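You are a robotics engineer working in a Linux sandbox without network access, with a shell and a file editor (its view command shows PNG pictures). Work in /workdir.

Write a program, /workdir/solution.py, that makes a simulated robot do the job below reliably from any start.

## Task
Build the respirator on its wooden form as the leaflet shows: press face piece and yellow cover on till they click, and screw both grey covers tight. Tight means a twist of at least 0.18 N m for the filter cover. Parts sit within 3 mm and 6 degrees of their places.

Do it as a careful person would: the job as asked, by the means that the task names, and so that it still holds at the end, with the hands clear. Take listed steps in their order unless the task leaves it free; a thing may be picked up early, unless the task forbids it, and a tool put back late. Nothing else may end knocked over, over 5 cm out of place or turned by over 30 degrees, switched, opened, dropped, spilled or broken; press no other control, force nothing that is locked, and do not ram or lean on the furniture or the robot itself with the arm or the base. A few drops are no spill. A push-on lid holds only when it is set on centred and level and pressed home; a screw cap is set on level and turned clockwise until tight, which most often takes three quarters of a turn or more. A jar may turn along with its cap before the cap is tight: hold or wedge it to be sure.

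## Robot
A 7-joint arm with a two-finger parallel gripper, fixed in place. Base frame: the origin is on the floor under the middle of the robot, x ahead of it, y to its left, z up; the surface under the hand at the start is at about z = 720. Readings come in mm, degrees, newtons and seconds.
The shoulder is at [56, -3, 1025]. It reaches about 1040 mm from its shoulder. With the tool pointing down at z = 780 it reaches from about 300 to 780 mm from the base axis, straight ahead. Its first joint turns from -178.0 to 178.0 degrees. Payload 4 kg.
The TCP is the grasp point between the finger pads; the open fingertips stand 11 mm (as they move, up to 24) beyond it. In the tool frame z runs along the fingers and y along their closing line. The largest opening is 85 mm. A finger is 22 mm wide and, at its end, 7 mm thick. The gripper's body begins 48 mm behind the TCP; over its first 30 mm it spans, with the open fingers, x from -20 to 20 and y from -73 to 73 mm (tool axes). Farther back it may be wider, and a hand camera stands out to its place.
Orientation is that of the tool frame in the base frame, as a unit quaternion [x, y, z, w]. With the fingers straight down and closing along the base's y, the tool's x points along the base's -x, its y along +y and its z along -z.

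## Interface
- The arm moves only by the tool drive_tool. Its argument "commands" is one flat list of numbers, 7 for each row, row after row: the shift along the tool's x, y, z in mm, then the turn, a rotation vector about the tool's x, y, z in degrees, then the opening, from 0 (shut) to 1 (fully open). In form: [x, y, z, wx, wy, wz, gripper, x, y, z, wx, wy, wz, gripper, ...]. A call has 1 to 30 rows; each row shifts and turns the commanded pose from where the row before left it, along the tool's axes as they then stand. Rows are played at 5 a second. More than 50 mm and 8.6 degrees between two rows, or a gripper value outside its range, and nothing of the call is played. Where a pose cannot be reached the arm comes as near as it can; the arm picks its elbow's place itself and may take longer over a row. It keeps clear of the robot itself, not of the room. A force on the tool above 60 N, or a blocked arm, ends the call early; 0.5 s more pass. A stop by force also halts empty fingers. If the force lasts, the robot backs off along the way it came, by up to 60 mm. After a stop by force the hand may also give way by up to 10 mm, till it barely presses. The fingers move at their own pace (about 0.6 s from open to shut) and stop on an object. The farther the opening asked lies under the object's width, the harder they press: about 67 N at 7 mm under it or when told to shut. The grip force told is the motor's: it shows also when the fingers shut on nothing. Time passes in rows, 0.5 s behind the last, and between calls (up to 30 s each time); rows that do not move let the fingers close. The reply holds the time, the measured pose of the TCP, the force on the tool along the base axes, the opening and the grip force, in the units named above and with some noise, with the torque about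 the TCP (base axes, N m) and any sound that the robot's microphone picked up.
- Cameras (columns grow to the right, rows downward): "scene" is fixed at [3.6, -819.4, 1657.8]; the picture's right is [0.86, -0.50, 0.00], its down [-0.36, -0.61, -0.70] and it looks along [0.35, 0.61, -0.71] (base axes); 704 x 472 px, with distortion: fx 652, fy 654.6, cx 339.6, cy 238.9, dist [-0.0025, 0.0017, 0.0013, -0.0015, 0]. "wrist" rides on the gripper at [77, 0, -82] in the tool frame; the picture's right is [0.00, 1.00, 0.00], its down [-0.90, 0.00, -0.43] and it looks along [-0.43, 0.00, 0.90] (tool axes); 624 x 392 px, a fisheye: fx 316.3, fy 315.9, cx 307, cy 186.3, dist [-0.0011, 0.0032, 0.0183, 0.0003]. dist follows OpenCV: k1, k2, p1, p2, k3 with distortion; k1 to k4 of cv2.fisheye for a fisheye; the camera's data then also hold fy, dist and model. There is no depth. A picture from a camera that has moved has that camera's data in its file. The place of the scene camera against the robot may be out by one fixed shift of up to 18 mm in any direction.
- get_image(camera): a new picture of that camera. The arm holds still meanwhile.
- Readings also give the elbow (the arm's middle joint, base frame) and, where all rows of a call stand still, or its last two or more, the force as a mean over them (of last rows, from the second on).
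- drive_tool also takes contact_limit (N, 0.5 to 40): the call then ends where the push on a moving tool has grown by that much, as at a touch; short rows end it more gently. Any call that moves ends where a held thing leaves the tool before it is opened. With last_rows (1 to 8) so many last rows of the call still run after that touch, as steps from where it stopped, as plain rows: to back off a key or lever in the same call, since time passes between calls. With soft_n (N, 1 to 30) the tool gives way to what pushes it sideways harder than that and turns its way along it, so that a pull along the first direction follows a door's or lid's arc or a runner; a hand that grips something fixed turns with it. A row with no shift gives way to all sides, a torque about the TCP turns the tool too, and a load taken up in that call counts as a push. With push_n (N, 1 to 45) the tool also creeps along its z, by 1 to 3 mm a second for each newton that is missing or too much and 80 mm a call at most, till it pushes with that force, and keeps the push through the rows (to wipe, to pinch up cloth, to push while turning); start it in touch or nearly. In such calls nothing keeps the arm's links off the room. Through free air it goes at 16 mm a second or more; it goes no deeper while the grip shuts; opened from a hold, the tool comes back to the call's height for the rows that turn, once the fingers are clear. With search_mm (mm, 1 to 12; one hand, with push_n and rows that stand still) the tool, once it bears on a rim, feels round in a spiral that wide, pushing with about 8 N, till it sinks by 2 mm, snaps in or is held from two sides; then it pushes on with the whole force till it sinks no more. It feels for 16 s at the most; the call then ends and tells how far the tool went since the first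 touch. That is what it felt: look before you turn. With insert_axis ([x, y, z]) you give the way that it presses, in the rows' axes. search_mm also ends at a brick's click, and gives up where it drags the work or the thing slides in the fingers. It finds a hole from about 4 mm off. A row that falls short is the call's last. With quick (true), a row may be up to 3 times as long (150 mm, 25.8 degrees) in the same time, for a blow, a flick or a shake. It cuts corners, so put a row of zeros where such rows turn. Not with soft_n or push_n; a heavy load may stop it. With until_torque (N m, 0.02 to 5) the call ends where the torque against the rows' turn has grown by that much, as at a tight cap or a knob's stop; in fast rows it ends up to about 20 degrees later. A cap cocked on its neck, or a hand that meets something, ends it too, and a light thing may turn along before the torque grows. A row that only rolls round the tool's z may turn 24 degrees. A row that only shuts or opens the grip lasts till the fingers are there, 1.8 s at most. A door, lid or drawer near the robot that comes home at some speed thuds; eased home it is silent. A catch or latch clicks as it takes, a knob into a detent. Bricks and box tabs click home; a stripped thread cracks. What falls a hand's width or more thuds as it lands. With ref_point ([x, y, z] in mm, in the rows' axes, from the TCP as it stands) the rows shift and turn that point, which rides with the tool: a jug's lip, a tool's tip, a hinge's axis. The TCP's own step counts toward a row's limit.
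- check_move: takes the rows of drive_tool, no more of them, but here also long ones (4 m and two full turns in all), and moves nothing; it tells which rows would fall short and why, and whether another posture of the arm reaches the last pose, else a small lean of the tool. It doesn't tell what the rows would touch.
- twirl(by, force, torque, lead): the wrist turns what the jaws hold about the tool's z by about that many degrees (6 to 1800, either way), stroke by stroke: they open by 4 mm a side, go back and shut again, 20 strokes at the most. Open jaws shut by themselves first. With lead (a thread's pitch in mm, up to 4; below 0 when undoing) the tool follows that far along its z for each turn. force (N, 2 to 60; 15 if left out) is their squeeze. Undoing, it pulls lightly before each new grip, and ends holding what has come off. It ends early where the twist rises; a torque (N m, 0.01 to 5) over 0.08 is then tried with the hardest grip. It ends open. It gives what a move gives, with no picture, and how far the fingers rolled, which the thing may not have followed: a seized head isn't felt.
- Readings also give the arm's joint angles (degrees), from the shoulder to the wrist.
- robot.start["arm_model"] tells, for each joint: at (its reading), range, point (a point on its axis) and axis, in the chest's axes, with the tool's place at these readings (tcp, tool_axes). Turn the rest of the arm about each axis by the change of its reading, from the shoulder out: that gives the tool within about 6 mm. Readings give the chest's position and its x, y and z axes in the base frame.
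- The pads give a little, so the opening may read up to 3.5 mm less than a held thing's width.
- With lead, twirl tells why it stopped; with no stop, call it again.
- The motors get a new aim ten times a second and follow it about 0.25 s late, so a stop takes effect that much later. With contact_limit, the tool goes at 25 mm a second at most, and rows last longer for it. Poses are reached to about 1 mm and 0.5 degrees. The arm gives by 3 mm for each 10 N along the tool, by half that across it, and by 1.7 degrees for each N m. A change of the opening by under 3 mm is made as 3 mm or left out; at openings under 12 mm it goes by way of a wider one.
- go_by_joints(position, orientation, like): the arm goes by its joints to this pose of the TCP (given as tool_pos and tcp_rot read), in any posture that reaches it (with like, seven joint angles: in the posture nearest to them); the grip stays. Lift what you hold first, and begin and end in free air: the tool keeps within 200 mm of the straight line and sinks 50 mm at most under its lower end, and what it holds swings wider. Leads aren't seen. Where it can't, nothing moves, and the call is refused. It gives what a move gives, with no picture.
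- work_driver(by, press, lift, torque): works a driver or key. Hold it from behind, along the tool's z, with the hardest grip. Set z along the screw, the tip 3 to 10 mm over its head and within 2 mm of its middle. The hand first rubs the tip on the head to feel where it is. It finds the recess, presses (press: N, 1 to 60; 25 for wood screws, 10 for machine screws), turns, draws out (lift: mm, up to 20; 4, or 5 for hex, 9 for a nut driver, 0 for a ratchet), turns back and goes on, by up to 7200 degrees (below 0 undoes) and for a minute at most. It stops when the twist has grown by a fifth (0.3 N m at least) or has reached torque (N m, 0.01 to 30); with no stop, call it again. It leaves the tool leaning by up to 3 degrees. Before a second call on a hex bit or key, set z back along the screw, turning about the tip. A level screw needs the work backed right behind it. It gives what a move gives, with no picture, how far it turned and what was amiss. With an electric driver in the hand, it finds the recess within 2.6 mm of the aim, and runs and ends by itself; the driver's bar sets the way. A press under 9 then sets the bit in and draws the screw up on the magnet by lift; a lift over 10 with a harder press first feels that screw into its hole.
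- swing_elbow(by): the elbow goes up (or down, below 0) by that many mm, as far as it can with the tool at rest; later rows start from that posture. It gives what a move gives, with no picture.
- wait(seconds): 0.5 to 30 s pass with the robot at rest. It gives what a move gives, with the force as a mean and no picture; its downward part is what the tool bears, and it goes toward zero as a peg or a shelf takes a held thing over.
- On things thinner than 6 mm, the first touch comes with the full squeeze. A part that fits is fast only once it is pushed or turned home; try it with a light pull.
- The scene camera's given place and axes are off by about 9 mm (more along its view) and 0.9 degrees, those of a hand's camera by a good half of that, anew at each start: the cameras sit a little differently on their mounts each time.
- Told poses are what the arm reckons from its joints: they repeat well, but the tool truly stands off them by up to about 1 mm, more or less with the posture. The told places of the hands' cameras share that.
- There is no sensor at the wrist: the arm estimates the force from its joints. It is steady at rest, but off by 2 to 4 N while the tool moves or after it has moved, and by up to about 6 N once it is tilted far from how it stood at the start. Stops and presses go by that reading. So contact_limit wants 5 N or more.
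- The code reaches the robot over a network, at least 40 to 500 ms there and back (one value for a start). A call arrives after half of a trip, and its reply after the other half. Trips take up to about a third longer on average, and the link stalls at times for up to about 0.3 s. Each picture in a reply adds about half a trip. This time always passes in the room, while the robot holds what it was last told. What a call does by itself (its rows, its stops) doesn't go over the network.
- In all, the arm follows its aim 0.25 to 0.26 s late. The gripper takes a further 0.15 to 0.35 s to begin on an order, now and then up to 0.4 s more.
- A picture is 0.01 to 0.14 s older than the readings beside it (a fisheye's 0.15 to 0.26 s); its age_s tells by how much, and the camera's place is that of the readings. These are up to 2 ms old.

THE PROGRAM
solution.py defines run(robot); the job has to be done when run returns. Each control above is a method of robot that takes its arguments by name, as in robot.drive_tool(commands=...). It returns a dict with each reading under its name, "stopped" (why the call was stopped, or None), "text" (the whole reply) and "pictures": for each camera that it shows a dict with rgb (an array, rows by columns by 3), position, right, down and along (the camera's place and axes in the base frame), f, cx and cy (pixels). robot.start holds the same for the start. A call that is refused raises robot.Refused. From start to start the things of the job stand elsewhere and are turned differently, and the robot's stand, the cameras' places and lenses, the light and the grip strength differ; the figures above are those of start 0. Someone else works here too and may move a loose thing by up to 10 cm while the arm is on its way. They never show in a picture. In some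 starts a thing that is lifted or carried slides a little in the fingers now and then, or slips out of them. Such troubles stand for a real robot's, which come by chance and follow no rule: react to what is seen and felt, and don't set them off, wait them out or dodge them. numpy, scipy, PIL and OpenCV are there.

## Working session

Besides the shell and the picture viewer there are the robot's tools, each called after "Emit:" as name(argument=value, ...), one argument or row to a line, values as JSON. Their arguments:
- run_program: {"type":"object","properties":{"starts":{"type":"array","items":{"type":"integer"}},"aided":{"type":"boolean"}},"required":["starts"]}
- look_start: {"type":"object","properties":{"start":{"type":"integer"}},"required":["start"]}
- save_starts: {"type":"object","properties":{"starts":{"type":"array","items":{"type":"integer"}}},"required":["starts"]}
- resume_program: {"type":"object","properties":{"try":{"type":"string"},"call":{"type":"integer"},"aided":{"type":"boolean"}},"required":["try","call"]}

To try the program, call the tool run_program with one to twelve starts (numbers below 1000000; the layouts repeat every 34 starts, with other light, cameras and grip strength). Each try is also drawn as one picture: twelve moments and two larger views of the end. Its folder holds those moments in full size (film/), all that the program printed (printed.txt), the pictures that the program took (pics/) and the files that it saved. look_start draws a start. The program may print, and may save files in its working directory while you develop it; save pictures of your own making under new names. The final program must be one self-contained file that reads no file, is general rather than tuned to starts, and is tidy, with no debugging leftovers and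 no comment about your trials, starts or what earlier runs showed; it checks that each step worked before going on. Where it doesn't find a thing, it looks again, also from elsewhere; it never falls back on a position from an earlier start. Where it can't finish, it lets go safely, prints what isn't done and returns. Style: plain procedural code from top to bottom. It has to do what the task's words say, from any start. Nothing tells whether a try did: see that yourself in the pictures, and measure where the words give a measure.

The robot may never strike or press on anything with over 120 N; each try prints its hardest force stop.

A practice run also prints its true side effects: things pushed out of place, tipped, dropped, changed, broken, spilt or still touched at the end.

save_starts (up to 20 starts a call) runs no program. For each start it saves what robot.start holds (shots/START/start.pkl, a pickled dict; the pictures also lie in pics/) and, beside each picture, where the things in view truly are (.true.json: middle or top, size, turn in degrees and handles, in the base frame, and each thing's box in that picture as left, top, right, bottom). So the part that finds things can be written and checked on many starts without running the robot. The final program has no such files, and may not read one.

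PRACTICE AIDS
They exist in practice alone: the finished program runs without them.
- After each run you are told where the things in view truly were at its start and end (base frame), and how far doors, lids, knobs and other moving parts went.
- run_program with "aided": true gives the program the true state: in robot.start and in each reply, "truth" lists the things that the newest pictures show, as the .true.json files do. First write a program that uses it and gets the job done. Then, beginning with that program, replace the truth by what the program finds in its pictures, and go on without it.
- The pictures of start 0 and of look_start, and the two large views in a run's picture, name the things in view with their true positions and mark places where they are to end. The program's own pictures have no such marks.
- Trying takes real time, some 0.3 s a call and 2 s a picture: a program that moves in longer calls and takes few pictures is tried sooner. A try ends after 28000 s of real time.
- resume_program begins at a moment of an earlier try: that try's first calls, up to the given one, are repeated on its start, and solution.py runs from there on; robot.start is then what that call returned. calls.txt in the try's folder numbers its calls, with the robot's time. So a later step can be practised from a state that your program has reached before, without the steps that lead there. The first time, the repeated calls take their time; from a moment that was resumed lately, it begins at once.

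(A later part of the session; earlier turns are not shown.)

```bash
cd /workdir && cat src/p6_take.py
```

```text
# ---------------------------------------------------------------- taking parts

def hand_balls(opening):
    """Balls that cover the hand: x, y, z in the tool frame, and radius."""
    tip, inner = tip_length(opening), opening / 2
    balls = [(0, 0, z, 46) for z in (-125, -165, -205, -250, -300)]
    balls += [(80, 0, -97, 26), (-45, 0, -110, 28), (0, 0, -76, 26)]
    for side in (-1, 1):
        balls += [(x, side * (inner + 3.5), tip - depth, 4.5) for x in (-7, 0, 7) for depth in (4, 13)]
        balls += [(0, side * (inner + 8), tip - 30, 13), (0, side * (inner + 13), tip - 52, 19),
                  (0, side * (inner / 2 + 32), -68, 21), (62, side * 24, -162, 27)]
    return np.array(balls)


def clearance(place, axes, opening, columns):
    """The least gap between the hand and the leaflet, a wall or some upright columns (x, y, top, radius)."""
    balls = hand_balls(opening)
    points = place + balls[:, :3] @ axes.T
    depth, aside, height = by_leaflet(points)
    off_face = np.maximum(-depth * np.cos(np.radians(LEAFLET_LEAN)), height - LEAFLET_TALL)
    flat = np.linalg.norm(points[:, None, :2] - columns[:, :2], axis=-1) - columns[:, 3]
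    above = points[:, 2:] - columns[:, 2]
    gaps = (np.hypot(flat.clip(0), above.clip(0)) + np.maximum(flat, above).clip(None, 0)).min(axis=1)
    return (np.min([gaps, np.hypot(off_face.clip(0), aside.clip(0)), from_ends(points)], axis=0) - balls[:, 3]).min()


def on_board(place, margin=0.0):
    return np.abs(by_form(np.array(place))).max() < BOARD_HALF + margin


def known_columns():
    """Columns for the board, the form with what is built on it, and the loose parts."""
    form = state["form"]
    shape = FACE_COLUMNS if state["built"] else FORM_COLUMNS
    shape = shape + [(ahead, left, BOARD_THICK, 15) for ahead in range(-72, 73, 18) for left in range(-72, 73, 18)]
    columns = [(*beside(form, ahead, left), TABLE + top, radius) for ahead, left, top, radius in shape]
    standing = [(kind, pose) for kind, poses in state["parts"].items() if kind in SOLIDS for pose in poses]
    standing += [(kind, home_pose(kind, socket)) for kind, socket in state["built"][1:]]
    columns += [(*pose[:2], pose[2] + top, outer) for kind, pose in standing for _, outer, _, top in SOLIDS[kind][0]]
    return columns


def obstacles(views, kind, pose):
    """The known columns, and more for all else that some pictures show on the table around a part."""
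    columns = known_columns()
    if views:
        middle = pose[:3] + 10 * pose_axes(pose)[:, 2]
        grid = plan_grid(middle, 100, 4, TABLE + 10)
        plans, _ = colour_plans(views, ["bright", "ribbed"], grid)
        own = (90 if kind == "face piece" else RINGS[kind][0][2] + 11) + 0.6 * (middle[2] - TABLE - 10)
        taken = (plans["bright"] + plans["ribbed"] > 0.5) & (np.linalg.norm(grid[..., :2] - middle[:2], axis=-1) > own)
        columns += [(x, y, TABLE + 36, 2) for x, y, _ in grid[taken] if not on_board([x, y], 8)]
    return np.array(columns)


def grip_place(kind, pose, heading, lean):
    """Where the TCP stands to hold an upright part."""
    _, tips, _, width, _ = GRIPS[kind]
    lowest = tips if kind == "face piece" else 4.5
    tips = max(tips, lowest + 11 * abs(np.sin(np.radians(lean))))
    return pose[:3] + tips * UP - tip_length(width) * tool_axes(heading, lean)[:, 2]


def plan_grip(kind, pose, columns):
    """The heading and lean at which the hand reaches an upright part with the most room around it."""
    turns = [180] if kind == "face piece" else range(-150, 151, 10)
    best = (-np.inf, None, None)
    for turn in turns:
        heading = turn + (pose[3] if kind == "face piece" else outward(pose))
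        for lean in (0, -6, 6, -12, 12, -18, 18, -24, -30, -36):
            place, axes = grip_place(kind, pose, heading, lean), tool_axes(heading, lean)
            cost = 0.025 * abs(wrap(heading - outward(pose))) + 5 * (lean != 0) + 0.15 * abs(lean)
            if 14 - cost > best[0] and reachable(place, axes) and reachable(place - 70 * axes[:, 2], axes):
                gap = min(clearance(place - back * axes[:, 2], axes, GRIPS[kind][0], columns) for back in (0, 25))
                best = max(best, (min(gap, 14) + 3 * min(gap - 4, 0) - cost, heading, lean))
    if best[1] is None:
        raise Unfinished(f"the {kind} is out of reach")
    return best[1:]


def travel(place, heading, lean, **options):
    """Go to a pose; near the leaflet or a wall, first draw back to where the hand is free to turn."""
    if abs(wrap(heading - state["heading"])) > 15 or np.linalg.norm(place - state["aim"]) > 40:
        for point, attitude in ((state["aim"], ()), (place, (heading, lean))):
            if np.linalg.norm(in_the_open(point) - point) > 3:
                check_free(move(in_the_open(point), *attitude, **options))
    return check_free(move(place, heading, lean, rest=1, **options))


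def check_free(reply):
    if reply["stopped"]:
        raise Setback(reply["stopped"].split(";")[0].split(": ")[-1])
    return reply


def back_off(distance):
    move(state["aim"] - distance * state["aim_axes"][:, 2], step=20)


def approach(kind, pose):
    """Come over a part until two pictures in a row show it at the same place; give that pose."""
    views, opening = [], GRIPS[kind][0]
    for _ in range(8):
        heading, lean = plan_grip(kind, pose, obstacles(views, kind, pose))
        place, down = grip_place(kind, pose, heading, lean), tool_axes(heading, lean)[:, 2]
        if np.linalg.norm(place[:2] - state["aim"][:2]) > 40:
            if state["aim"][2] < TABLE + 125:
                rise(TABLE + 125)
            travel(np.array([*(place - 70 * down)[:2], max(TABLE + 125, place[2] + 70)]), heading, lean, opening=opening)
        travel(place - 70 * down, heading, lean, opening=opening)
        if views:
            move(place - 30 * down, rest=1)
        views, earlier = [look()], views
        found = [each for each in find_parts(views, kind, pose, 150) if not on_board(each)
                 and all(np.linalg.norm(each[:2] - other[:2]) > 10 for other in state["parts"][kind])]
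        if not found:
            raise Setback(f"the {kind} is not where it was seen")
        pose, before = min(found, key=lambda each: np.linalg.norm(each[:2] - pose[:2])), pose
        if np.linalg.norm(pose[:2] - before[:2]) < 3 and abs(wrap(pose[3] - before[3])) < 3:
            if earlier:
                return pose
        elif np.linalg.norm(pose[:2] - before[:2]) > 12 or earlier:
            views = []
            back_off(40)
    raise Setback(f"the {kind} does not come to rest")


def grip(kind, pose, place, heading, shut, width):
    """Go down around a part, shut the fingers and note how it is held."""
    move(place - 28 * tool_axes(heading, state["lean"])[:, 2], heading)
    move(place, step=4, contact_limit=9)
    if np.linalg.norm(state["at"] - place) > 3:
        raise Setback(f"the fingers met something on the way down to the {kind}")
    if abs(move(opening=shut, rest=4)["grip_width"] - width) > 2.5:
        raise Setback(f"the fingers did not shut on the {kind}")
    state["width"] = state["reply"]["grip_width"]
    hold(kind, pose)


def hold(kind, pose):
    state["held"] = (kind, (pose[:3] - state["at"]) @ state["axes"], state["axes"].T @ pose_axes(pose))


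def holding():
    return "held" in state and abs(state["reply"]["grip_width"] - state["width"]) < 2


def held_pose():
    _, place, axes = state["held"]
    return as_pose(state["at"] + state["axes"] @ place, state["axes"] @ axes)


def upright_lean():
    """The lean of the hand at which the held part stands upright."""
    axes = state["held"][2]
    lean = bearing([-axes[2, 2], -axes[0, 2]])
    return lean if abs(lean) > 1.5 else 0.0


def check_hold(view):
    """See how the part sits in the fingers now; give how far it has moved in them."""
    kind, before = state["held"][0], held_pose()
    x, y, z = state["axes"].T
    tilt = np.array([0, 0, 0, 0, *y[:2]])
    freedom = [[*(4 * x), 0, 0, 0], [*(0.8 * y), 0, 0, 0]]
    if kind == "valve disc":
        before[3] = bearing(x)
        pose, quality = fit([view], "squeezed valve", before, freedom, reach=14)
    else:
        freedom += [[*(3 * z), 0, 0, 0], 4 * tilt] + (kind == "face piece") * [[0, 0, 0, 1.5, 0, 0]]
        pose, quality = fit([view], kind, before, freedom, reach=5)
        if quality < 0.62:
            tries = [fit([view], kind, before + angle * tilt, freedom, reach=28) for angle in range(-16, 17, 4)]
            pose, quality = max(tries + [(pose, quality)], key=lambda each: each[1])
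        if kind != "face piece":
            pose[:3] -= GLARE * state["axes"] @ CAMERA_AT / np.linalg.norm(CAMERA_AT)
    if quality < 0.35:
        return np.inf
    hold(kind, pose)
    return max(np.linalg.norm(pose[:3] - before[:3]), np.linalg.norm(pose[4:] - before[4:]))


def carry(foot, turn=None, step=30.0, **options):
    """Bring the foot of the held part to a place, upright."""
    kind, place, _ = state["held"]
    heading, lean = state["heading"], upright_lean()
    if turn is not None:
        heading = turn + (wrap(heading - held_pose()[3]) if kind == "face piece" else 180)
    target = np.array(foot, float) - tool_axes(heading, lean) @ place
    reply = (move if turn is None else travel)(target, heading, lean, step=step, **options)
    if not holding():
        raise Setback(f"the {kind} slipped out of the fingers")
    return reply


def release():
    """Open the fingers and draw them off the part."""
    kind = state.pop("held")[0]
    move(opening=GRIPS[kind][4] - GRIPS[kind][3] + state["width"], rest=3)
    back_off(35)


def free_spot(lean):
    """A bare spot on the table, and a heading at which the hand has room there at a given lean."""
    room, columns = state["room"], np.array(known_columns())
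    needed = 100 if state["held"][0] == "face piece" or abs(lean) > 20 else 62
    cost = np.linalg.norm(room[:, :2] - state["at"][:2], axis=1) + 30 * (needed - room[:, 2]).clip(0)
    place, best = np.array([*room[cost.argmin(), :2], TABLE + 25]), (-np.inf, None)
    for turn in range(-120, 121, 20):
        axes = tool_axes(outward(place) + turn, lean)
        if reachable(place, axes) and reachable(place + 110 * UP, axes):
            gap = min(clearance(place + lift * UP, axes, 76, columns) for lift in (0, 110))
            best = max(best, (min(gap, 25) - 0.05 * abs(turn), outward(place) + turn))
    return place[:2], outward(place) if best[1] is None else best[1]


def set_down(lean):
    """Put the held part on a free spot, with the hand at a given lean; give its pose there."""
    kind, foot, axes = state["held"]
    hang = max(np.linalg.norm(foot), 45)
    for _ in range(3):
        place, heading = free_spot(lean)
        steep = max(abs(lean), abs(state["lean"])) > 25
        across = any(on_board(point, 70) for point in np.linspace(state["at"][:2], place, 30))
        height = TABLE + hang + (100 if across or steep else 35)
        check_free(rise(max(height, state["aim"][2]), step=15))
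        if steep and reachable(state["aim"], tool_axes(state["heading"])):
            travel(in_the_open(state["aim"]), state["heading"], 0)
        middle = tool_axes(heading, lean) @ (foot + 10 * axes[:, 2])
        travel(np.array([*(place - middle[:2]), height]), heading, 0 if steep else lean, step=30)
        check_free(move(lean=lean, rest=1))
        check_free(rise(TABLE + 50 - middle[2], step=20))
        rise(TABLE - middle[2], step=3, contact_limit=6)
        if not holding():
            raise Setback(f"the {kind} slipped out of the fingers")
        pose = held_pose()
        if np.linalg.norm(pose[4:]) > 8 or pose[2] < TABLE + 9:
            break
        state["room"][np.linalg.norm(state["room"][:, :2] - place, axis=1) < 80, 2] = 0
    release()
    return np.array([*pose[:2], TABLE, pose[3], 0, 0])


def take(kind, pose):
    """Pick a part up with the hand upright; one that needs a leaning hand is first brought nearer."""
    for _ in range(4):
        pose = approach(kind, pose)
        heading = pose[3] + 180 if kind == "face piece" else state["heading"]
        grip(kind, pose, grip_place(kind, pose, heading, state["lean"]), heading, *GRIPS[kind][2:4])
        if abs(state["lean"]) < 1:
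            return
        pose = set_down(upright_lean())
    raise Setback(f"the {kind} could not be taken with the hand upright")


# ---------------------------------------------------------------- setting a fallen part up again

def plan_righting(kind, pose, columns):
    """A grip across a part that lies anyhow, from which leaning the hand stands it up, or half way up.

    Gives the place of the TCP, heading and lean to take it, the lean to put it down, the
    opening to come with, the opening to shut to and the width held.
    """
    axis = pose_axes(pose)[:, 2]
    opening, _, shut, width, _ = GRIPS[kind]
    point = pose[:3] + (14 if kind == "valve disc" else 12) * axis
    if kind == "valve disc" and axis[2] < 0.64:
        point, opening, shut, width = pose[:3] + axis, 36, 21, 23
    elif kind == "face piece":
        cups = pose[:3] + np.array([[0, CUP_APART, 55], [0, -CUP_APART, 55]]) @ pose_axes(pose).T
        point, opening, shut, width = cups[cups[:, 2].argmax()], 68, 0, 45
    tops, best = [axis, -axis] if kind == "filter" else [axis], (-np.inf, None)
    for heading, top in [(bearing(axis) + turn, top) for turn in range(0, 360, 10) for top in tops]:
        turn, tilt = abs(wrap(heading - outward(point))), bearing([top[2], top[:2] @ unit(heading)])
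        for lean in range(-55, 41, 5):
            axes = tool_axes(heading, lean)
            ends = [(10 * (goal != 0) + 8 * (abs(goal) > 90) + 0.3 * abs(tilt - goal - (end - lean)), end)
                    for goal in ((0, -118, 118) if kind == "valve disc" else (0, -90, 90, -180, 180))
                    for end in [np.clip(lean + tilt - goal, -55, 40)]]
            cost, end = min(ends)
            cost += 60 * abs(axes[:, 1] @ axis) + 0.02 * turn + 20 * (turn > 160) + 0.04 * max(abs(lean), abs(end))
            cost += abs(lean + tilt) if kind == "face piece" or width < 10 else 0
            for beyond in (6, 3) if kind == "face piece" or width < 10 else (6, 3, 0, -3):
                place = point + (beyond - tip_length(width)) * axes[:, 2]
                lowest = (place + tip_length(width) * axes[:, 2])[2] - 11 * abs(axes[2, 0])
                if 6 - cost > best[0] and lowest > TABLE + 1.5 and reachable(place, axes) and reachable(place + 110 * UP, axes):
                    gap = min(clearance(place - back * axes[:, 2], axes, opening, columns) for back in (0, 25, 60))
                    score = min(gap, 6) + 3 * min(gap - 1, 0) - cost - 0.8 * (6 - beyond)
                    if score > best[0]:
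                        best = (score, (place, heading, lean, end, opening, shut, width))
    if best[1] is None:
        raise Unfinished(f"the {kind} is out of reach")
    return best[1]


def set_up(kind, pose, views):
    """Take a part as it lies, turn it toward upright and put it on a free spot."""
    place, heading, lean, end, opening, shut, width = plan_righting(kind, pose, obstacles(views, kind, pose))
    hover = place - 60 * tool_axes(heading, lean)[:, 2]
    above = np.array([*hover[:2], max(hover[2], TABLE + 150)])
    rise(above[2])
    travel(in_the_open(above), heading, np.clip(lean, -25, 0), opening=opening)
    check_free(move(above, lean=lean))
    check_free(move(hover, step=20, rest=1))
    grip(kind, pose, place, heading, shut, width)
    set_down(end)


def straighten():
    """Rise clear of the work and set the hand upright."""
    place = np.array([*state["aim"][:2], max(state["aim"][2], TABLE + 150)])
    move(place)
    while not reachable(place, tool_axes(state["heading"])) and np.linalg.norm(place[:2] - state["shoulder"][:2]) > 500:
        place[:2] += 10 * unit(outward(place))
    move(in_the_open(place), lean=0)


def let_go(kind):
    """Leave the hand empty and clear: what it still holds is put on the table."""
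    if holding():
        try:
            set_down(np.clip(upright_lean(), -55, 40))
        except Setback as trouble:
            print(f"While putting the {kind} down: {trouble}.")
    if state.pop("held", None) or state["opening"] < GRIPS[kind][4]:
        move(opening=max(GRIPS[kind][4], state["reply"]["grip_width"] + 8), rest=3)
    place = state["at"].copy()
    back_off(35)
    straighten()
    move(opening=85)
    return place


def recover(kind):
    """Find a part that has gone astray and get it to stand on the bare table; give its pose there."""
    for _ in range(10):
        pose, views = locate(kind, let_go(kind))
        if np.linalg.norm(pose[4:]) < 9 and abs(pose[2] - TABLE) < 4 and not on_board(pose, 80 if kind == "face piece" else 36):
            return np.array([*pose[:2], TABLE, pose[3], 0, 0])
        try:
            set_up(kind, pose, views)
        except Setback as trouble:
            print(f"While setting the {kind} up: {trouble}.")
    raise Unfinished(f"a fallen {kind} could not be set up again")
```

```bash
cd /workdir && cat src/p7_build.py; cat dev/build.sh dev/log.py dev/drop.py dev/L dev/edit.py
```

```text
# ---------------------------------------------------------------- building

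def socket_pose(socket):
    """The pose of a cup or of the outlet; without a socket, that of the face piece's place on the form."""
    if socket is None:
        return np.array([*beside(state["form"], 1.8, 0), TABLE + LEVELS["face piece"][2], *state["form"][3:]])
    return state["sockets"][socket].copy()


def home_pose(kind, socket):
    pose = socket_pose(socket)
    pose[2] = TABLE + LEVELS[kind][2]
    return pose


def note_sockets(face, sockets):
    for socket in sockets:
        place = beside(face, *SOCKETS[socket][1:])
        state["sockets"][socket] = np.array([*place, TABLE + LEVELS["face piece"][2], face[3], 0, 0])


def go_home():
    """Rise over the form and take the plain posture."""
    place = np.array([*beside(state["form"], -40, 0), TABLE + 200])
    if state["aim"][2] < TABLE + 160:
        rise(TABLE + 160)
    travel(place, outward(place), 0)
    unwind(place)


def bring_over(kind, socket):
    """Carry the held part low over the table, then up and over its place."""
    target, pose, turn = socket_pose(socket), held_pose(), state["form"][3]
    high = TABLE + (62 if kind == "face piece" else 102)
    away = pose[:2] - state["form"][:2]
    gate = 175 if kind == "face piece" else 150
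    if np.linalg.norm(away) > gate + 20:
        carry([*pose[:2], TABLE + 45], step=15)
        carry([*(state["form"][:2] + gate * unit(bearing(away))), TABLE + 45], turn)
    carry([*held_pose()[:2], high], step=15)
    carry([*target[:2], high], turn)


def lower(kind, socket):
    """Let the held part down on its place; if it stays on a rim, feel round till it sinks in."""
    target, (clear, set_on, _) = socket_pose(socket), LEVELS[kind]
    highest = TABLE + set_on + (0.8 if kind == "valve disc" else 3)
    if not carry([*target[:2], TABLE + clear], step=5, contact_limit=7)["stopped"]:
        carry([*target[:2], TABLE + set_on - 4], step=2, contact_limit=7)
    if held_pose()[2] > highest:
        move(rest=4, push_n=9, search_mm=5)
    return holding() and held_pose()[2] < highest + 0.4


def press():
    """Press the held part down, harder each time, until it clicks; then take the load off."""
    for force in (22, 33, 45):
        if not heard("snap", "click"):
            move(rest=10, push_n=force)
    for _ in range(8):
        if not heard("snap", "click") and state["reply"]["ft_force"][2] < 52:
            move(state["aim"] - UP, rest=2)
    move(rest=12, push_n=2)
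    return heard("snap", "click")


def twirl(by, **options):
    """Turn the cover between the fingers; give how far they rolled."""
    reply = note(state["robot"].twirl(by=by, force=25, lead=3 * np.sign(by).item(), **options))
    adopt_pose()
    state["opening"] = reply["grip_width"]
    return abs(reply["fingers rolled"])


def screw(socket):
    """Turn a cover that stands on its cup until it is tight, and feel that it holds the twist."""
    state.pop("held")
    move(opening=GRIPS["grey cover"][4], rest=3)
    pose = socket_pose(socket)
    pose[2] = TABLE + LEVELS["grey cover"][1]
    move(grip_place("grey cover", pose, 0, 0), lean=0, step=5, contact_limit=9)
    rolled = twist = 0
    while twist < 0.36 and rolled < 1800:
        rolled += max(twirl(900, torque=0.3), 100)
        slack = move(opening=0, rest=4)["ft_torque"][2]
        for _ in range(12):
            twist = move(heading=state["heading"] - 0.6, rest=2)["ft_torque"][2] - slack
            if twist >= 0.36:
                break
        move(opening=GRIPS["grey cover"][4], rest=3)
    back_off(35)
    return twist >= 0.36 and not heard("crack")


def unscrew(pose):
    """Take a cover off its cup again."""
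    place = grip_place("grey cover", pose, 0, 0)
    travel(place + 40 * UP, state["heading"], 0, opening=GRIPS["grey cover"][0])
    move(place, step=4, contact_limit=9)
    twirl(-1100)
    if move(opening=0, rest=4)["grip_width"] > GRIPS["grey cover"][3] - 2.5:
        state["width"] = state["reply"]["grip_width"]
        hold("grey cover", np.array([*(state["at"] + pose[:3] - place), 0, 0, 0]))


def inspect(kind, socket):
    """The pose of a part at its place, from two pictures, and whether it is home there."""
    target, turn, views = home_pose(kind, socket), state["form"][3], []
    if kind == "face piece":
        height, stands, freedom = 135, [(-25, CUP_APART), (-25, -CUP_APART)], np.diag([3, 3, 2, 2, 2, 2])
    else:
        height, stands, freedom = 122, [(0, 0), (-55, 0)], np.diag([3, 3, 2, 0, 4, 4])[[0, 1, 2, 4, 5]]
    rise(TABLE + height)
    for ahead, left in stands:
        move([*beside(target, ahead, left), TABLE + height], turn + 180, 0, 85, rest=1)
        views.append(look())
    pose, quality = fit(views, "seated valve" if kind == "valve disc" else kind, target, freedom, reach=10)
    offset = pose - target
    home = quality > 0.4 and np.linalg.norm(offset[:2]) < 2.5 and abs(offset[2] - 0.8) < 2.6 and np.linalg.norm(offset[3:]) < 5
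    return pose, home


def put_on(kind, socket, wary):
    """Put the held part on its place, make it fast and check that it is home."""
    bring_over(kind, socket)
    view = look()
    if check_hold(view) > (2 if kind == "valve disc" else 4) and wary:
        raise Setback(f"the {kind} has moved in the fingers")
    if kind == "valve disc":
        face, quality = fit([view], "face piece", state["face"], on_table(True), reach=5)
        if quality > 0.5:
            note_sockets(face, [socket])
    state["heard"].clear()
    if not lower(kind, socket):
        raise Setback(f"the {kind} did not sink into its place")
    if kind in ("face piece", "yellow cover") and not press():
        raise Setback(f"the {kind} did not click")
    fast = True
    if kind == "grey cover":
        fast = screw(socket)
    else:
        release()
    pose, home = inspect(kind, socket)
    if not (home and fast):
        if kind == "grey cover":
            unscrew(np.array([*socket_pose(socket)[:2], pose[2], 0, 0, 0]))
        raise Setback(f"the {kind} is not home")
    if kind == "face piece":
        state["face"] = np.array([*pose[:2], TABLE + LEVELS[kind][2], pose[3], 0, 0])
        note_sockets(state["face"], range(3))


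def build(kind, socket):
    """Do one step of the leaflet, beginning it anew when something goes wrong."""
    loose = state["parts"][kind]
    loose.sort(key=lambda pose: -np.linalg.norm(pose[:2] - state["form"][:2]))
    pose = loose.pop() if loose else None
    for attempt in range(7):
        try:
            pose = recover(kind) if pose is None else pose
            go_home()
            take(kind, pose)
            put_on(kind, socket, wary=attempt < 3)
            state["built"].append((kind, socket))
            return
        except Setback as trouble:
            print(f"Beginning again with the {kind}: {trouble}.")
            pose = None
    raise Unfinished(f"the {kind} could not be put on")


def run(robot):
    state.clear()
    state.update(robot=robot, heard=[], mount=np.zeros(6), leaflet=None, sockets={}, parts={}, built=[], opening=85.0)
    note(robot.start)
    measure_arm(robot.start)
    adopt_pose()
    try:
        note_table(calibrate(find_form(robot.start)))
        take_stock()
        for kind, socket in STEPS:
            build(kind, socket)
        go_home()
        print("The respirator is built.")
    except (Unfinished, Setback, robot.Refused) as trouble:
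        left = [kind for kind, _ in STEPS[len(state["built"]):]]
        print(f"Stopped: {trouble}. Not put on: {', '.join(left) or 'nothing'}.")
        if state["parts"] and left:
            let_go(left[0])


#!/bin/bash
cd /workdir; cat src/p0*.py src/p1*.py src/p2*.py src/p3*.py src/p4*.py src/p5_*.py src/p5b*.py src/p6*.py src/p7*.py "$@" > solution.py


# ======== dev logging
import pickle, traceback
np.set_printoptions(precision=1,suppress=True,linewidth=220)
_NAMES={"valve disc":"valve disc","filter":"pleated filter","grey cover":"filter cover","yellow cover":"outlet cover","face piece":"respirator face piece"}
_dev={'n':0,'truth':[],'log':open('log.txt','w'),'views':[]}
def _p(*a):
    print('%6.1f'%state['reply']['time_s'],*a,file=_dev['log'],flush=True)
def _fmt(x):
    if isinstance(x,dict): return '{}'
    if isinstance(x,np.ndarray) and x.size<=6: return ' '.join(str(x).split())
    if isinstance(x,(float,np.floating)): return '%.2f'%x
    if isinstance(x,(list,tuple)): return '['+','.join(_fmt(y) for y in x[:7])+']'
    if isinstance(x,np.ndarray) and x.size>6: return 'arr'
    return str(x)
def _wrap(name):
    f=globals()[name]
    def g(*a,**k):
        try: r=f(*a,**k)
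        except Exception as e:
            _p(name,_fmt(a),'RAISES',repr(e)); raise
        if name=='fit': _p('   fit',a[1],'view',[v.get('n') for v in a[0]],'d',np.round(r[0]-a[2],1),'q %.2f'%r[1]) if len(a[0])<4 and not _dev.get('quiet') else None
        else: _p(name,_fmt(a),'->',_fmt(r))
        return r
    globals()[name]=g
for _n in 'calibrate find_leaflet plan_grip approach grip check_hold set_down lower press screw twirl unscrew inspect fit build how_it_lies suspects plan_righting recover free_spot'.split():
    if _n in globals(): _wrap(_n)
_survey=take_stock
def take_stock(*a):
    _dev['quiet']=True
    try: return _survey(*a)
    finally: _dev['quiet']=False; _p('parts',str({k:len(v) for k,v in state['parts'].items()}),state['table'])
_fp=find_parts
def find_parts(views,kind,*a):
    q=_dev.get('quiet'); _dev['quiet']=True
    try: r=_fp(views,kind,*a)
    finally: _dev['quiet']=q
    if not q: _p('   found',kind,[v['n'] for v in views],*[p[[0,1,3]] for p in r],'truth',[t['centre'][:2] for t in _dev['truth'] if t['name']==_NAMES[kind] and np.linalg.norm(np.array(t['centre'][:2])-a[0][:2])<150])
    return r
_note=note
def note(reply):
    r=_note(reply)
    if reply.get('stopped') or reply.get('heard') or abs(reply['ft_force'][2])>12 or abs(reply['ft_torque'][2])>0.36: _p('   reply',state['at'],'F',reply['ft_force'],'Tz',reply['ft_torque'][2],'w',reply['grip_width'],'|',(reply.get('stopped') or '').split(';')[0][8:],'|',reply.get('heard'),[l for l in reply['text'].splitlines() if l.startswith(('fingers','search','went','since'))])
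    return r
def look(camera='wrist'):
    r=listen(state['robot'].get_image(camera=camera)); v=make_view(r['pictures'][camera]); v['n']=_dev['n']; _dev['n']+=1
    _dev['truth']=r.get('truth',[])
    pickle.dump(dict(pic=r['pictures'][camera],hand=v['hand'],truth=_dev['truth'],st={k:state.get(k) for k in('mount','form','face','leaflet','held','sockets','parts','built','links','shoulder','table')}),open('v%03d.pkl'%v['n'],'wb'))
    if 'held' in state and _dev['truth']:
        hp=held_pose(); T=[t for t in _dev['truth'] if t['name']==_NAMES[state['held'][0]]]
        if T:
            t=min(T,key=lambda t:np.linalg.norm(np.array(t['centre'])-hp[:3])); _p('   held truth',t['centre'],t['tilt'],t['foot_top_z'],'believed',hp)
    return v
_insp=inspect
def inspect(kind,socket):
    r=_insp(kind,socket); T=[t for t in _dev['truth'] if t['name']==_NAMES[kind]]
    if T:
        t=min(T,key=lambda t:np.linalg.norm(np.array(t['centre'])-r[0][:3])); _p('   placed truth',t['centre'],t['tilt'],t['foot_top_z'])
    return r
_exam=examine
def examine(kind,guess):
    _dev['quiet']=True
    try: pose,views=_exam(kind,guess)
    finally: _dev['quiet']=False
    T=[t for n in views for t in pickle.load(open('v%03d.pkl'%n['n'],'rb'))['truth'] if t['name']==_NAMES[kind] and np.linalg.norm(np.array(t['centre'][:2])-guess[:2])<45]
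    t=min(T,key=lambda t:np.linalg.norm(np.array(t['centre'][:2])-guess[:2])) if T else None
    pickle.dump(dict(kind=kind,n=views[0]['n'],guess=guess,t=t,pose=pose),open('e%03d.pkl'%views[0]['n'],'wb'))
    half={'valve disc':9,'face piece':31}.get(kind,11)
    _p('EXAMINE',kind,views[0]['n'],'guess',guess[:3],'got',None if pose is None else (pose[:3]+half*pose_axes(pose)[:,2],'tilt %.0f'%np.linalg.norm(pose[4:])),'truth',t and (t['centre'],t['tilt']))
    return pose,views
_run=run
def run(robot):
    try: _run(robot)
    except Exception: traceback.print_exc()
    print('mount',state['mount'],'form',state['form'][[0,1,3]],)

_bring=bring_over
_rng=np.random.default_rng()
_dropped=set()
def bring_over(kind,socket):
    if (kind,socket) in _dropped or kind not in DROP_KINDS: return _bring(kind,socket)
    _dropped.add((kind,socket))
    target,pose,turn=socket_pose(socket),held_pose(),state['form'][3]
    away=pose[:2]-state['form'][:2]
    gate=state['form'][:2]+min(175 if kind=='face piece' else 150,np.linalg.norm(away))*unit(bearing(away))
    carry([*pose[:2],TABLE+45],step=15)
    carry([*gate,TABLE+45],turn)
    carry([*gate,TABLE+(62 if kind=='face piece' else 102)],step=15)
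    f=_rng.uniform(0.0,1.0)
    way=target[:2]-gate; n=max(1,int(round(f*np.linalg.norm(way)/25)))
    d=state['aim_axes'].T@np.array([*(way/np.linalg.norm(way)*25),0])
    rows=[[*d,0,0,0,state['opening']/85]]*(n-1)+[[*d,0,0,0,(GRIPS[kind][3]+12)/85]]*2
    note(state['robot'].drive_tool(commands=[float(x) for r in rows for x in r])); adopt_pose()
    _p('DROPPED',kind,'f %.1f'%f)
    raise Setback('dropped on purpose')
DROP_KINDS=['grey cover','yellow cover','face piece']
#!/bin/bash
grep -vE "   fit|found|plan_grip|held truth|suspects|free_spot|how_it_lies| approach.*->| build.*None| grip .*None|changed by as much" $1 | sed -E 's/ +/ /g; s/array//g' | cut -c1-${2:-200}
def edit(p,*pairs):
    p='/workdir/'+p; s=open(p).read()
    for a,b in pairs:
        assert s.count(a)==1,(p,a,s.count(a))
        s=s.replace(a,b)
    open(p,'w').write(s)
def swap(p,start,end,new):
    p='/workdir/'+p; s=open(p).read(); a=s.index(start); b=s.index(end,a+1) if end else len(s)
    open(p,'w').write(s[:a]+new+s[b:])
```

```bash
cd /workdir && cat src/p2_cam.py src/p3_fit.py src/p4_survey.py
```

```text
# ---------------------------------------------------------------- pictures

def make_view(picture):
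    """A picture with its colours referred to the white of the table."""
    left, _, right = np.linalg.svd(np.array([picture["right"], picture["down"], picture["along"]], float).T)
    rgb = picture["rgb"].astype(np.float32)
    least = rgb.min(axis=2)
    rgb /= np.median(rgb[least >= np.percentile(least, 88)], axis=0)
    return {**picture, "told_axes": left @ right, "rgb": rgb, "tone": np.sqrt(rgb + 0.01),
            "hsv": cv2.cvtColor(cv2.GaussianBlur(rgb, (0, 0), 0.7), cv2.COLOR_RGB2HSV),
            "hand": (state["at"], state["axes"], state["reply"]["grip_width"])}


def look(camera="wrist"):
    return make_view(listen(state["robot"].get_image(camera=camera))["pictures"][camera])


def camera_pose(view):
    """The told pose of a camera; for the wrist, with its mounting error taken out."""
    axes = view["told_axes"]
    if view["model"] != "fisheye":
        return np.array(view["position"], float), axes
    place = view["hand"][0] + view["hand"][1] @ CAMERA_AT
    return place + axes @ state["mount"][:3], axes @ rotation(state["mount"][3:])


def project(view, points):
    place, axes = camera_pose(view)
    local = (points - place) @ axes
    across, k = np.hypot(local[..., 0], local[..., 1]) + 1e-9, view["dist"]
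    if view["model"] == "fisheye":
        angle = np.arctan2(across, local[..., 2])
        square = angle * angle
        scale = angle * (1 + square * (k[0] + square * (k[1] + square * (k[2] + square * k[3])))) / across
    else:
        scale = 1 / np.maximum(local[..., 2], 1)
    return np.stack([view["cx"] + view["f"] * scale * local[..., 0],
                     view["cy"] + view["fy"] * scale * local[..., 1]], axis=-1)


def sample(image, pixels, method=cv2.INTER_LINEAR):
    pixels = pixels.astype(np.float32)
    return cv2.remap(image, pixels[..., 0], pixels[..., 1], method)


def open_part(view):
    """Where the picture shows the room and not the fingers."""
    if "open" not in view:
        view["open"] = np.zeros(view["rgb"].shape[:2], np.float32)
        view["open"][4:-4, 4:-4] = 1
        if view["model"] == "fisheye":
            place, axes, opening = view["hand"]
            tip, inner = tip_length(opening), opening / 2
            for side in (-1, 1):
                for shape in ([(inner - 1, tip), (inner + 8, tip), (inner - 1, -25), (inner + 8, -25)],
                              [(inner + 5, tip - 12), (inner + 16, tip - 12), (inner, -30), (inner + 22, -30)]):
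                    corners = np.array([[x, side * y, z] for y, z in shape for x in (-11.5, 11.5)])
                    outline = cv2.convexHull(project(view, place + corners @ axes.T).astype(np.int32))
                    cv2.fillConvexPoly(view["open"], outline, 0)
            knuckles = int(project(view, place + axes @ [15, inner, tip - 34])[1])
            columns = np.abs(np.arange(view["open"].shape[1]) - view["cx"]) > 2.4 * inner
            view["open"][knuckles:, columns] = 0
    return view["open"]


def coloured(view, colour):
    hue, saturation, value = cv2.split(view["hsv"])
    if colour == "ribbed":
        window = cv2.getStructuringElement(cv2.MORPH_ELLIPSE, (9, 9))
        mask = (saturation * value < 0.1) & (value < 0.74) & (cv2.erode(value, window) < 0.68 * cv2.dilate(value, window))
    elif colour == "grey":
        mask = (saturation * value < 0.1) & (value > 0.25) & (value < 0.74)
    elif colour == "dull":
        mask = (saturation * value < 0.08) & (value > 0.15) & (value < 0.6)
    elif colour == "black":
        mask = (value < 0.5) & (saturation * value < 0.07)
    elif colour == "bright":
        mask = saturation * value > 0.14
    elif colour == "white":
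        mask = (saturation < 0.16) & (value > 0.62)
    else:
        low, high, least = COLOURS[colour]
        mask = (hue > low) & (hue < high) & (saturation > least) & (value > 0.08)
    return mask.astype(np.float32)


def plan_grid(centre, half, pitch, height):
    steps = np.arange(-half, half + 1e-6, pitch)
    x, y = np.meshgrid(centre[0] + steps, centre[1] + steps)
    return np.stack([x, y, np.full_like(x, height)], axis=-1)


def share(plan, seen, shape):
    """For each place, the share of a shape laid there that has a colour, and that is seen."""
    shape = shape.astype(np.float32) / shape.sum()
    cover = cv2.filter2D(seen, -1, shape, borderType=cv2.BORDER_CONSTANT)
    return cv2.filter2D(plan * seen, -1, shape, borderType=cv2.BORDER_CONSTANT) / np.maximum(cover, 0.05), cover


def spot_form(view):
    """Score and rough pose of the wooden square that is best seen in a picture."""
    grid = plan_grid([450, 0], 800, 5, TABLE + BOARD_THICK)
    pixels = project(view, grid)
    wood, seen = sample(coloured(view, "wood"), pixels), sample(open_part(view), pixels)
    local, best = plan_grid([0, 0], 165, 5, 0)[..., :2], (0.0, None)
    for turn in range(0, 90, 5):
        reach = np.maximum(np.abs(local @ unit(turn)), np.abs(local @ unit(turn + 90)))
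        inside, cover = share(wood, seen, reach < BOARD_HALF)
        around, cover_around = share(wood, seen, (reach > BOARD_HALF) & (reach < BOARD_HALF + 30))
        score = (inside - 1.5 * around) * (cover > 0.7) * (cover_around > 0.6)
        if score.max() > best[0]:
            x, y, _ = grid.reshape(-1, 3)[score.argmax()]
            best = (score.max(), np.array([x, y, TABLE, turn, 0, 0]))
    return best


# ---------------------------------------------------------------- fitting outlines to edges

def pose_axes(pose):
    return rotation([pose[4], pose[5], 0]) @ rotation([0, 0, pose[3]])


def as_pose(foot, axes):
    tilt = Rotation.align_vectors(axes[:, 2], UP)[0]
    return np.array([*foot, bearing(tilt.inv().apply(axes[:, 0])), *tilt.as_rotvec(degrees=True)[:2]])


def outline(kind, eye):
    """Points on the edges of a thing and their outward normals, for an eye in its own frame."""
    points, normals = [], []
    if kind == "board":
        for side in range(0, 360, 90):
            normal = np.array([*unit(side), 0])
            height = 0 if eye @ normal > BOARD_HALF else BOARD_THICK
            for along in np.linspace(-78, 78, 40):
                points.append(BOARD_HALF * normal + [*(along * unit(side + 90)), height])
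                normals.append(normal)
    elif kind == "form":
        cos, sin = unit(np.arange(0, 360, 4))
        points = np.stack([56.2 * cos - 1.7, 37.6 * sin * (1 - 0.39 * cos), np.full_like(cos, FORM_TOP)], axis=1)
        normals = np.cross(np.roll(points, -1, axis=0) - np.roll(points, 1, axis=0), [0, 0, 1])
    elif kind == "squeezed valve":
        cos, sin = unit(np.arange(-60, 61, 4))
        points = np.concatenate([np.stack([12.5 * cos, 10.2 * sin, 0 * cos + z], axis=1) for z in (0, 2)])
        normals = points * [10.2 ** 2, 12.5 ** 2, 0]
    else:
        for ahead, left, radius, height, side in RINGS[kind]:
            for angle in np.linspace(0, 360, int(30 + 1.5 * radius), endpoint=False):
                normal = np.array([*unit(angle), 0])
                point = radius * normal + [ahead, left, height]
                if side * (normal @ (eye - point)) >= 0:
                    points.append(point)
                    normals.append(normal)
    return np.array(points), np.array(normals) / np.linalg.norm(normals, axis=1, keepdims=True)


def find_edges(view, kind, pose, reach, slack):
    """Match an outline to a picture: shift it by up to reach pixels, then each point by up to slack."""
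    axes = pose_axes(pose)
    points, normals = outline(kind, (camera_pose(view)[0] - pose[:3]) @ axes)
    pixels = project(view, pose[:3] + points @ axes.T)
    along = project(view, pose[:3] + (points + 0.1 * np.cross(normals, [0, 0, 1])) @ axes.T) - pixels
    along /= np.linalg.norm(along, axis=1, keepdims=True)
    across = along[:, ::-1] * [-1, 1]
    seen = sample(open_part(view), pixels[None])[0] > 0.9
    steps = np.arange(-reach - slack - 2, reach + slack + 2.01, 0.25)
    lines = pixels[:, None] + steps[:, None] * across[:, None]
    profile = sum(sample(view["tone"], lines + k * along[:, None], cv2.INTER_CUBIC) for k in (-1, 0, 1)) / 3
    slope = 4 * gaussian_filter1d(profile, 2.5, axis=1, order=1)
    strength = np.linalg.norm(slope + 1.0 * (slope - slope.mean(axis=2, keepdims=True)), axis=2) * seen[:, None]
    shifts = plan_grid([0, 0], reach, 0.5, 0)[..., :2].reshape(-1, 2)
    offsets = shifts[np.linalg.norm(shifts, axis=1) <= reach] @ across.T
    each = np.arange(len(points))
    votes = np.sqrt(strength)[each, np.rint((offsets - steps[0]) * 4).astype(int)].sum(axis=1)
    window = np.abs(steps - offsets[votes.argmax()][:, None]) <= slack
    best = np.clip((strength * window).argmax(axis=1), 1, len(steps) - 2)
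    before, peak, after = (strength[each, best + k] for k in (-1, 0, 1))
    offset = steps[best] + 0.125 * np.clip((before - after) / (before - 2 * peak + after - 1e-9), -1, 1)
    weight = np.clip(peak / 0.06, 0, 1) * (peak >= before) * (peak >= after) * (peak > 0.008)
    return {"view": view, "points": points, "pixels": pixels + offset[:, None] * across,
            "across": across, "weight": weight, "seen": seen}


def misfit(edges, pose):
    pixels = project(edges["view"], pose[:3] + edges["points"] @ pose_axes(pose).T)
    return ((pixels - edges["pixels"]) * edges["across"]).sum(axis=1)


def fit(views, kind, guess, freedom, reach=10, calibrate=False):
    """Refine a pose from pictures, and tell what share of the outline lies on edges.

    freedom holds, row by row, the changes of pose that are to be expected. With
    calibrate, the wrist camera's mounting error is refined along with the pose.
    """
    freedom, count = np.array(freedom, float), len(freedom)
    mount_spread = np.array([5, 5, 8, 0.6, 0.6, 0.6])
    values = np.concatenate([np.zeros(count), state["mount"] / mount_spread if calibrate else []])

    def apply(values):
        if calibrate:
            state["mount"] = values[count:] * mount_spread
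        return guess + values[:count] @ freedom

    def errors(values):
        pose = apply(values)
        scaled = np.concatenate([misfit(edges, pose) * edges["weight"] for edges in found]) / spread
        return np.concatenate([np.sign(scaled) * np.sqrt(np.log1p(scaled ** 2)), values])

    for shift, slack in ((reach, max(2, reach / 4)), (min(reach, 3), 2), (1, 1.5), (0.5, 1.25)):
        found = [find_edges(view, kind, apply(values), shift, slack) for view in views]
        spread = max(0.5, shift / 3)
        values = least_squares(errors, values, max_nfev=25).x
    pose = apply(values)
    hits = sum(((np.abs(misfit(edges, pose)) < 0.9) * (edges["weight"] > 0.3)).sum() for edges in found)
    return pose, hits / max(sum(edges["seen"].sum() for edges in found), 20)


def on_table(turning=False):
    return [[20, 0, 0, 0, 0, 0], [0, 20, 0, 0, 0, 0]] + turning * [[0, 0, 0, 10, 0, 0]]


# ---------------------------------------------------------------- getting to know the table

def by_leaflet(points):
    """How far points lie behind the leaflet's face, beyond its side edges, and above the table."""
    pose = state["leaflet"]
    offsets, height = points[..., :2] - pose[:2], points[..., 2] - TABLE
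    return (offsets @ unit(pose[3]) - height * np.tan(np.radians(LEAFLET_LEAN)),
            np.abs(offsets @ unit(pose[3] + 90)) - pose[4], height)


def by_form(points):
    """How far points lie ahead and to the left of the form."""
    return [(points[..., :2] - state["form"][:2]) @ unit(state["form"][3] + turn) for turn in (0, 90)]


def from_ends(points):
    """How far points are from the ends of the table, where walls may stand."""
    left = by_form(points)[1]
    return np.minimum(state["table"][1] + left, state["table"][2] - left)


def in_the_open(place):
    """The nearest place at which the upright hand is free to turn without touching the leaflet or a wall."""
    if "table" in state:
        inward = -np.sign(by_form(place)[1]) * np.array([*unit(state["form"][3] + 90), 0])
        place = place + max(125 - from_ends(place), 0) * inward
    if state["leaflet"] is not None:
        place = place - max(by_leaflet(place + 80 * UP)[0] + 135, 0) * np.array([*unit(state["leaflet"][3]), 0])
    return place


def look_from(place, height, heading):
    """Take a picture with the camera over a place, or as near to that as the arm reaches."""
    axes = tool_axes(heading)
    target = in_the_open(np.array([*(place - (axes @ CAMERA_AT)[:2]), height]))
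    for _ in range(60):
        if reachable(target, axes):
            break
        away = target[:2] - state["shoulder"][:2]
        target[:2] += 8 * np.sign(450 - np.linalg.norm(away)) * away / np.linalg.norm(away)
    move(target, heading, 0, rest=1)
    return look()


def find_form(start):
    """Rough pose of the form: from the first pictures, else from a sweep over the table."""
    score, form = max((spot_form(make_view(picture)) for picture in start["pictures"].values()), key=lambda f: f[0])
    directions = [20, 45, -10, -35]
    for _ in range(len(directions) + 1):
        place = form[:2] if score > 0.55 else state["shoulder"][:2] + 480 * unit(directions.pop(0))
        heading = outward(place)
        if "unwound" not in state:
            state["unwound"] = True
            unwind(np.array([*(state["shoulder"][:2] - 430 * unit(heading)), TABLE + 300]))
        score, form = spot_form(look_from(place - 70 * unit(heading), TABLE + 290, heading))
        if score > 0.7 and np.linalg.norm(form[:2] - place) < 120:
            return form
        if score <= 0.55:
            score, form = spot_form(look("scene"))
        if score <= 0.55 and not directions:
            break
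    raise Unfinished("the wooden form was not found")


def calibrate(form):
    """Look at the form from several sides, for its pose and the camera's mounting error; give the pictures."""
    views = []
    for turn, height, aside in ((0, 250, 0), (-90, 150, 0), (0, 120, -100), (0, 120, 100), (90, 150, 0)):
        heading = outward(form) + turn
        place = form[:2] - 0.25 * (height + 80) * unit(heading) + aside * unit(heading + 90)
        views.append(look_from(place, TABLE + height, heading))
    form, _ = fit(views[:1], "board", form, on_table(True), reach=16)
    form, _ = fit(views, "board", form, on_table(True), reach=24, calibrate=True)
    form, quality = fit(views, "board", form, on_table(True), reach=4, calibrate=True)
    if quality < 0.6:
        raise Unfinished("the wooden form was not seen clearly")
    ways = [form + [0, 0, 0, turn, 0, 0] for turn in range(0, 360, 90)]
    state["form"] = max(ways, key=lambda way: sum(find_edges(view, "form", way, 1, 1)["weight"].sum() for view in views))
    return views


def sight_lines(view, pixels):
    place, axes = camera_pose(view)
    lens = np.array([[view["f"], 0, view["cx"]], [0, view["fy"], view["cy"]], [0, 0, 1]])
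    flat = cv2.fisheye.undistortPoints(np.array(pixels).reshape(-1, 1, 2), lens, np.array(view["dist"]))[:, 0]
    ways = np.column_stack([flat, np.ones(len(flat))]) @ axes.T
    return place, ways / np.linalg.norm(ways, axis=1, keepdims=True)


def triangulate(one, other):
    """The points in space of the marks that two wrist pictures have in common."""
    marks = [cv2.SIFT_create(contrastThreshold=0.02).detectAndCompute(
        np.clip(230 * view["tone"].mean(axis=2), 0, 255).astype(np.uint8), open_part(view).astype(np.uint8))
        for view in (one, other)]
    pairs = [best for best, second in cv2.BFMatcher().knnMatch(marks[0][1], marks[1][1], k=2)
             if best.distance < 0.8 * second.distance]
    if not pairs:
        return np.zeros((0, 3))
    start, ways = sight_lines(one, [marks[0][0][pair.queryIdx].pt for pair in pairs])
    end, other_ways = sight_lines(other, [marks[1][0][pair.trainIdx].pt for pair in pairs])
    normals = np.cross(ways, other_ways)
    sines = np.linalg.norm(normals, axis=1) + 1e-9
    depths = (np.cross(end - start, other_ways) * normals).sum(axis=1) / sines ** 2
    meet = (np.abs(normals @ (end - start)) < 1.5 * sines) & (depths > 100) & (sines > 0.07)
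    return (start + depths[:, None] * ways)[meet]


def find_leaflet(rows):
    """The middle of the leaflet's lower edge, the way that it leans, and its half width."""
    points = np.concatenate([triangulate(*pair) for row in rows for pair in zip(row, row[1:])])
    points = points[(points[:, 2] > TABLE + 30) & (points[:, 2] < TABLE + LEAFLET_TALL)]
    face, pose = points[:0], None
    for turn in range(360):
        feet = points[:, :2] @ unit(turn) - (points[:, 2] - TABLE) * np.tan(np.radians(LEAFLET_LEAN))
        together = np.abs(feet - feet[:, None]) < 4
        if len(feet) and together.sum(axis=1).max() > len(face):
            chosen = together[together.sum(axis=1).argmax()]
            face, pose = points[chosen], np.array([*(feet[chosen].mean() * unit(turn)), TABLE, turn])
    if len(face) < 25:
        return None
    right, left = np.sort(face[:, :2] @ unit(pose[3] + 90))[[1, -2]]
    pose[:2] = beside(pose, 0, (left + right) / 2)
    return np.array([*pose, max(LEAFLET_WIDE - (left - right) / 2, (left - right) / 2 + 5)])
```

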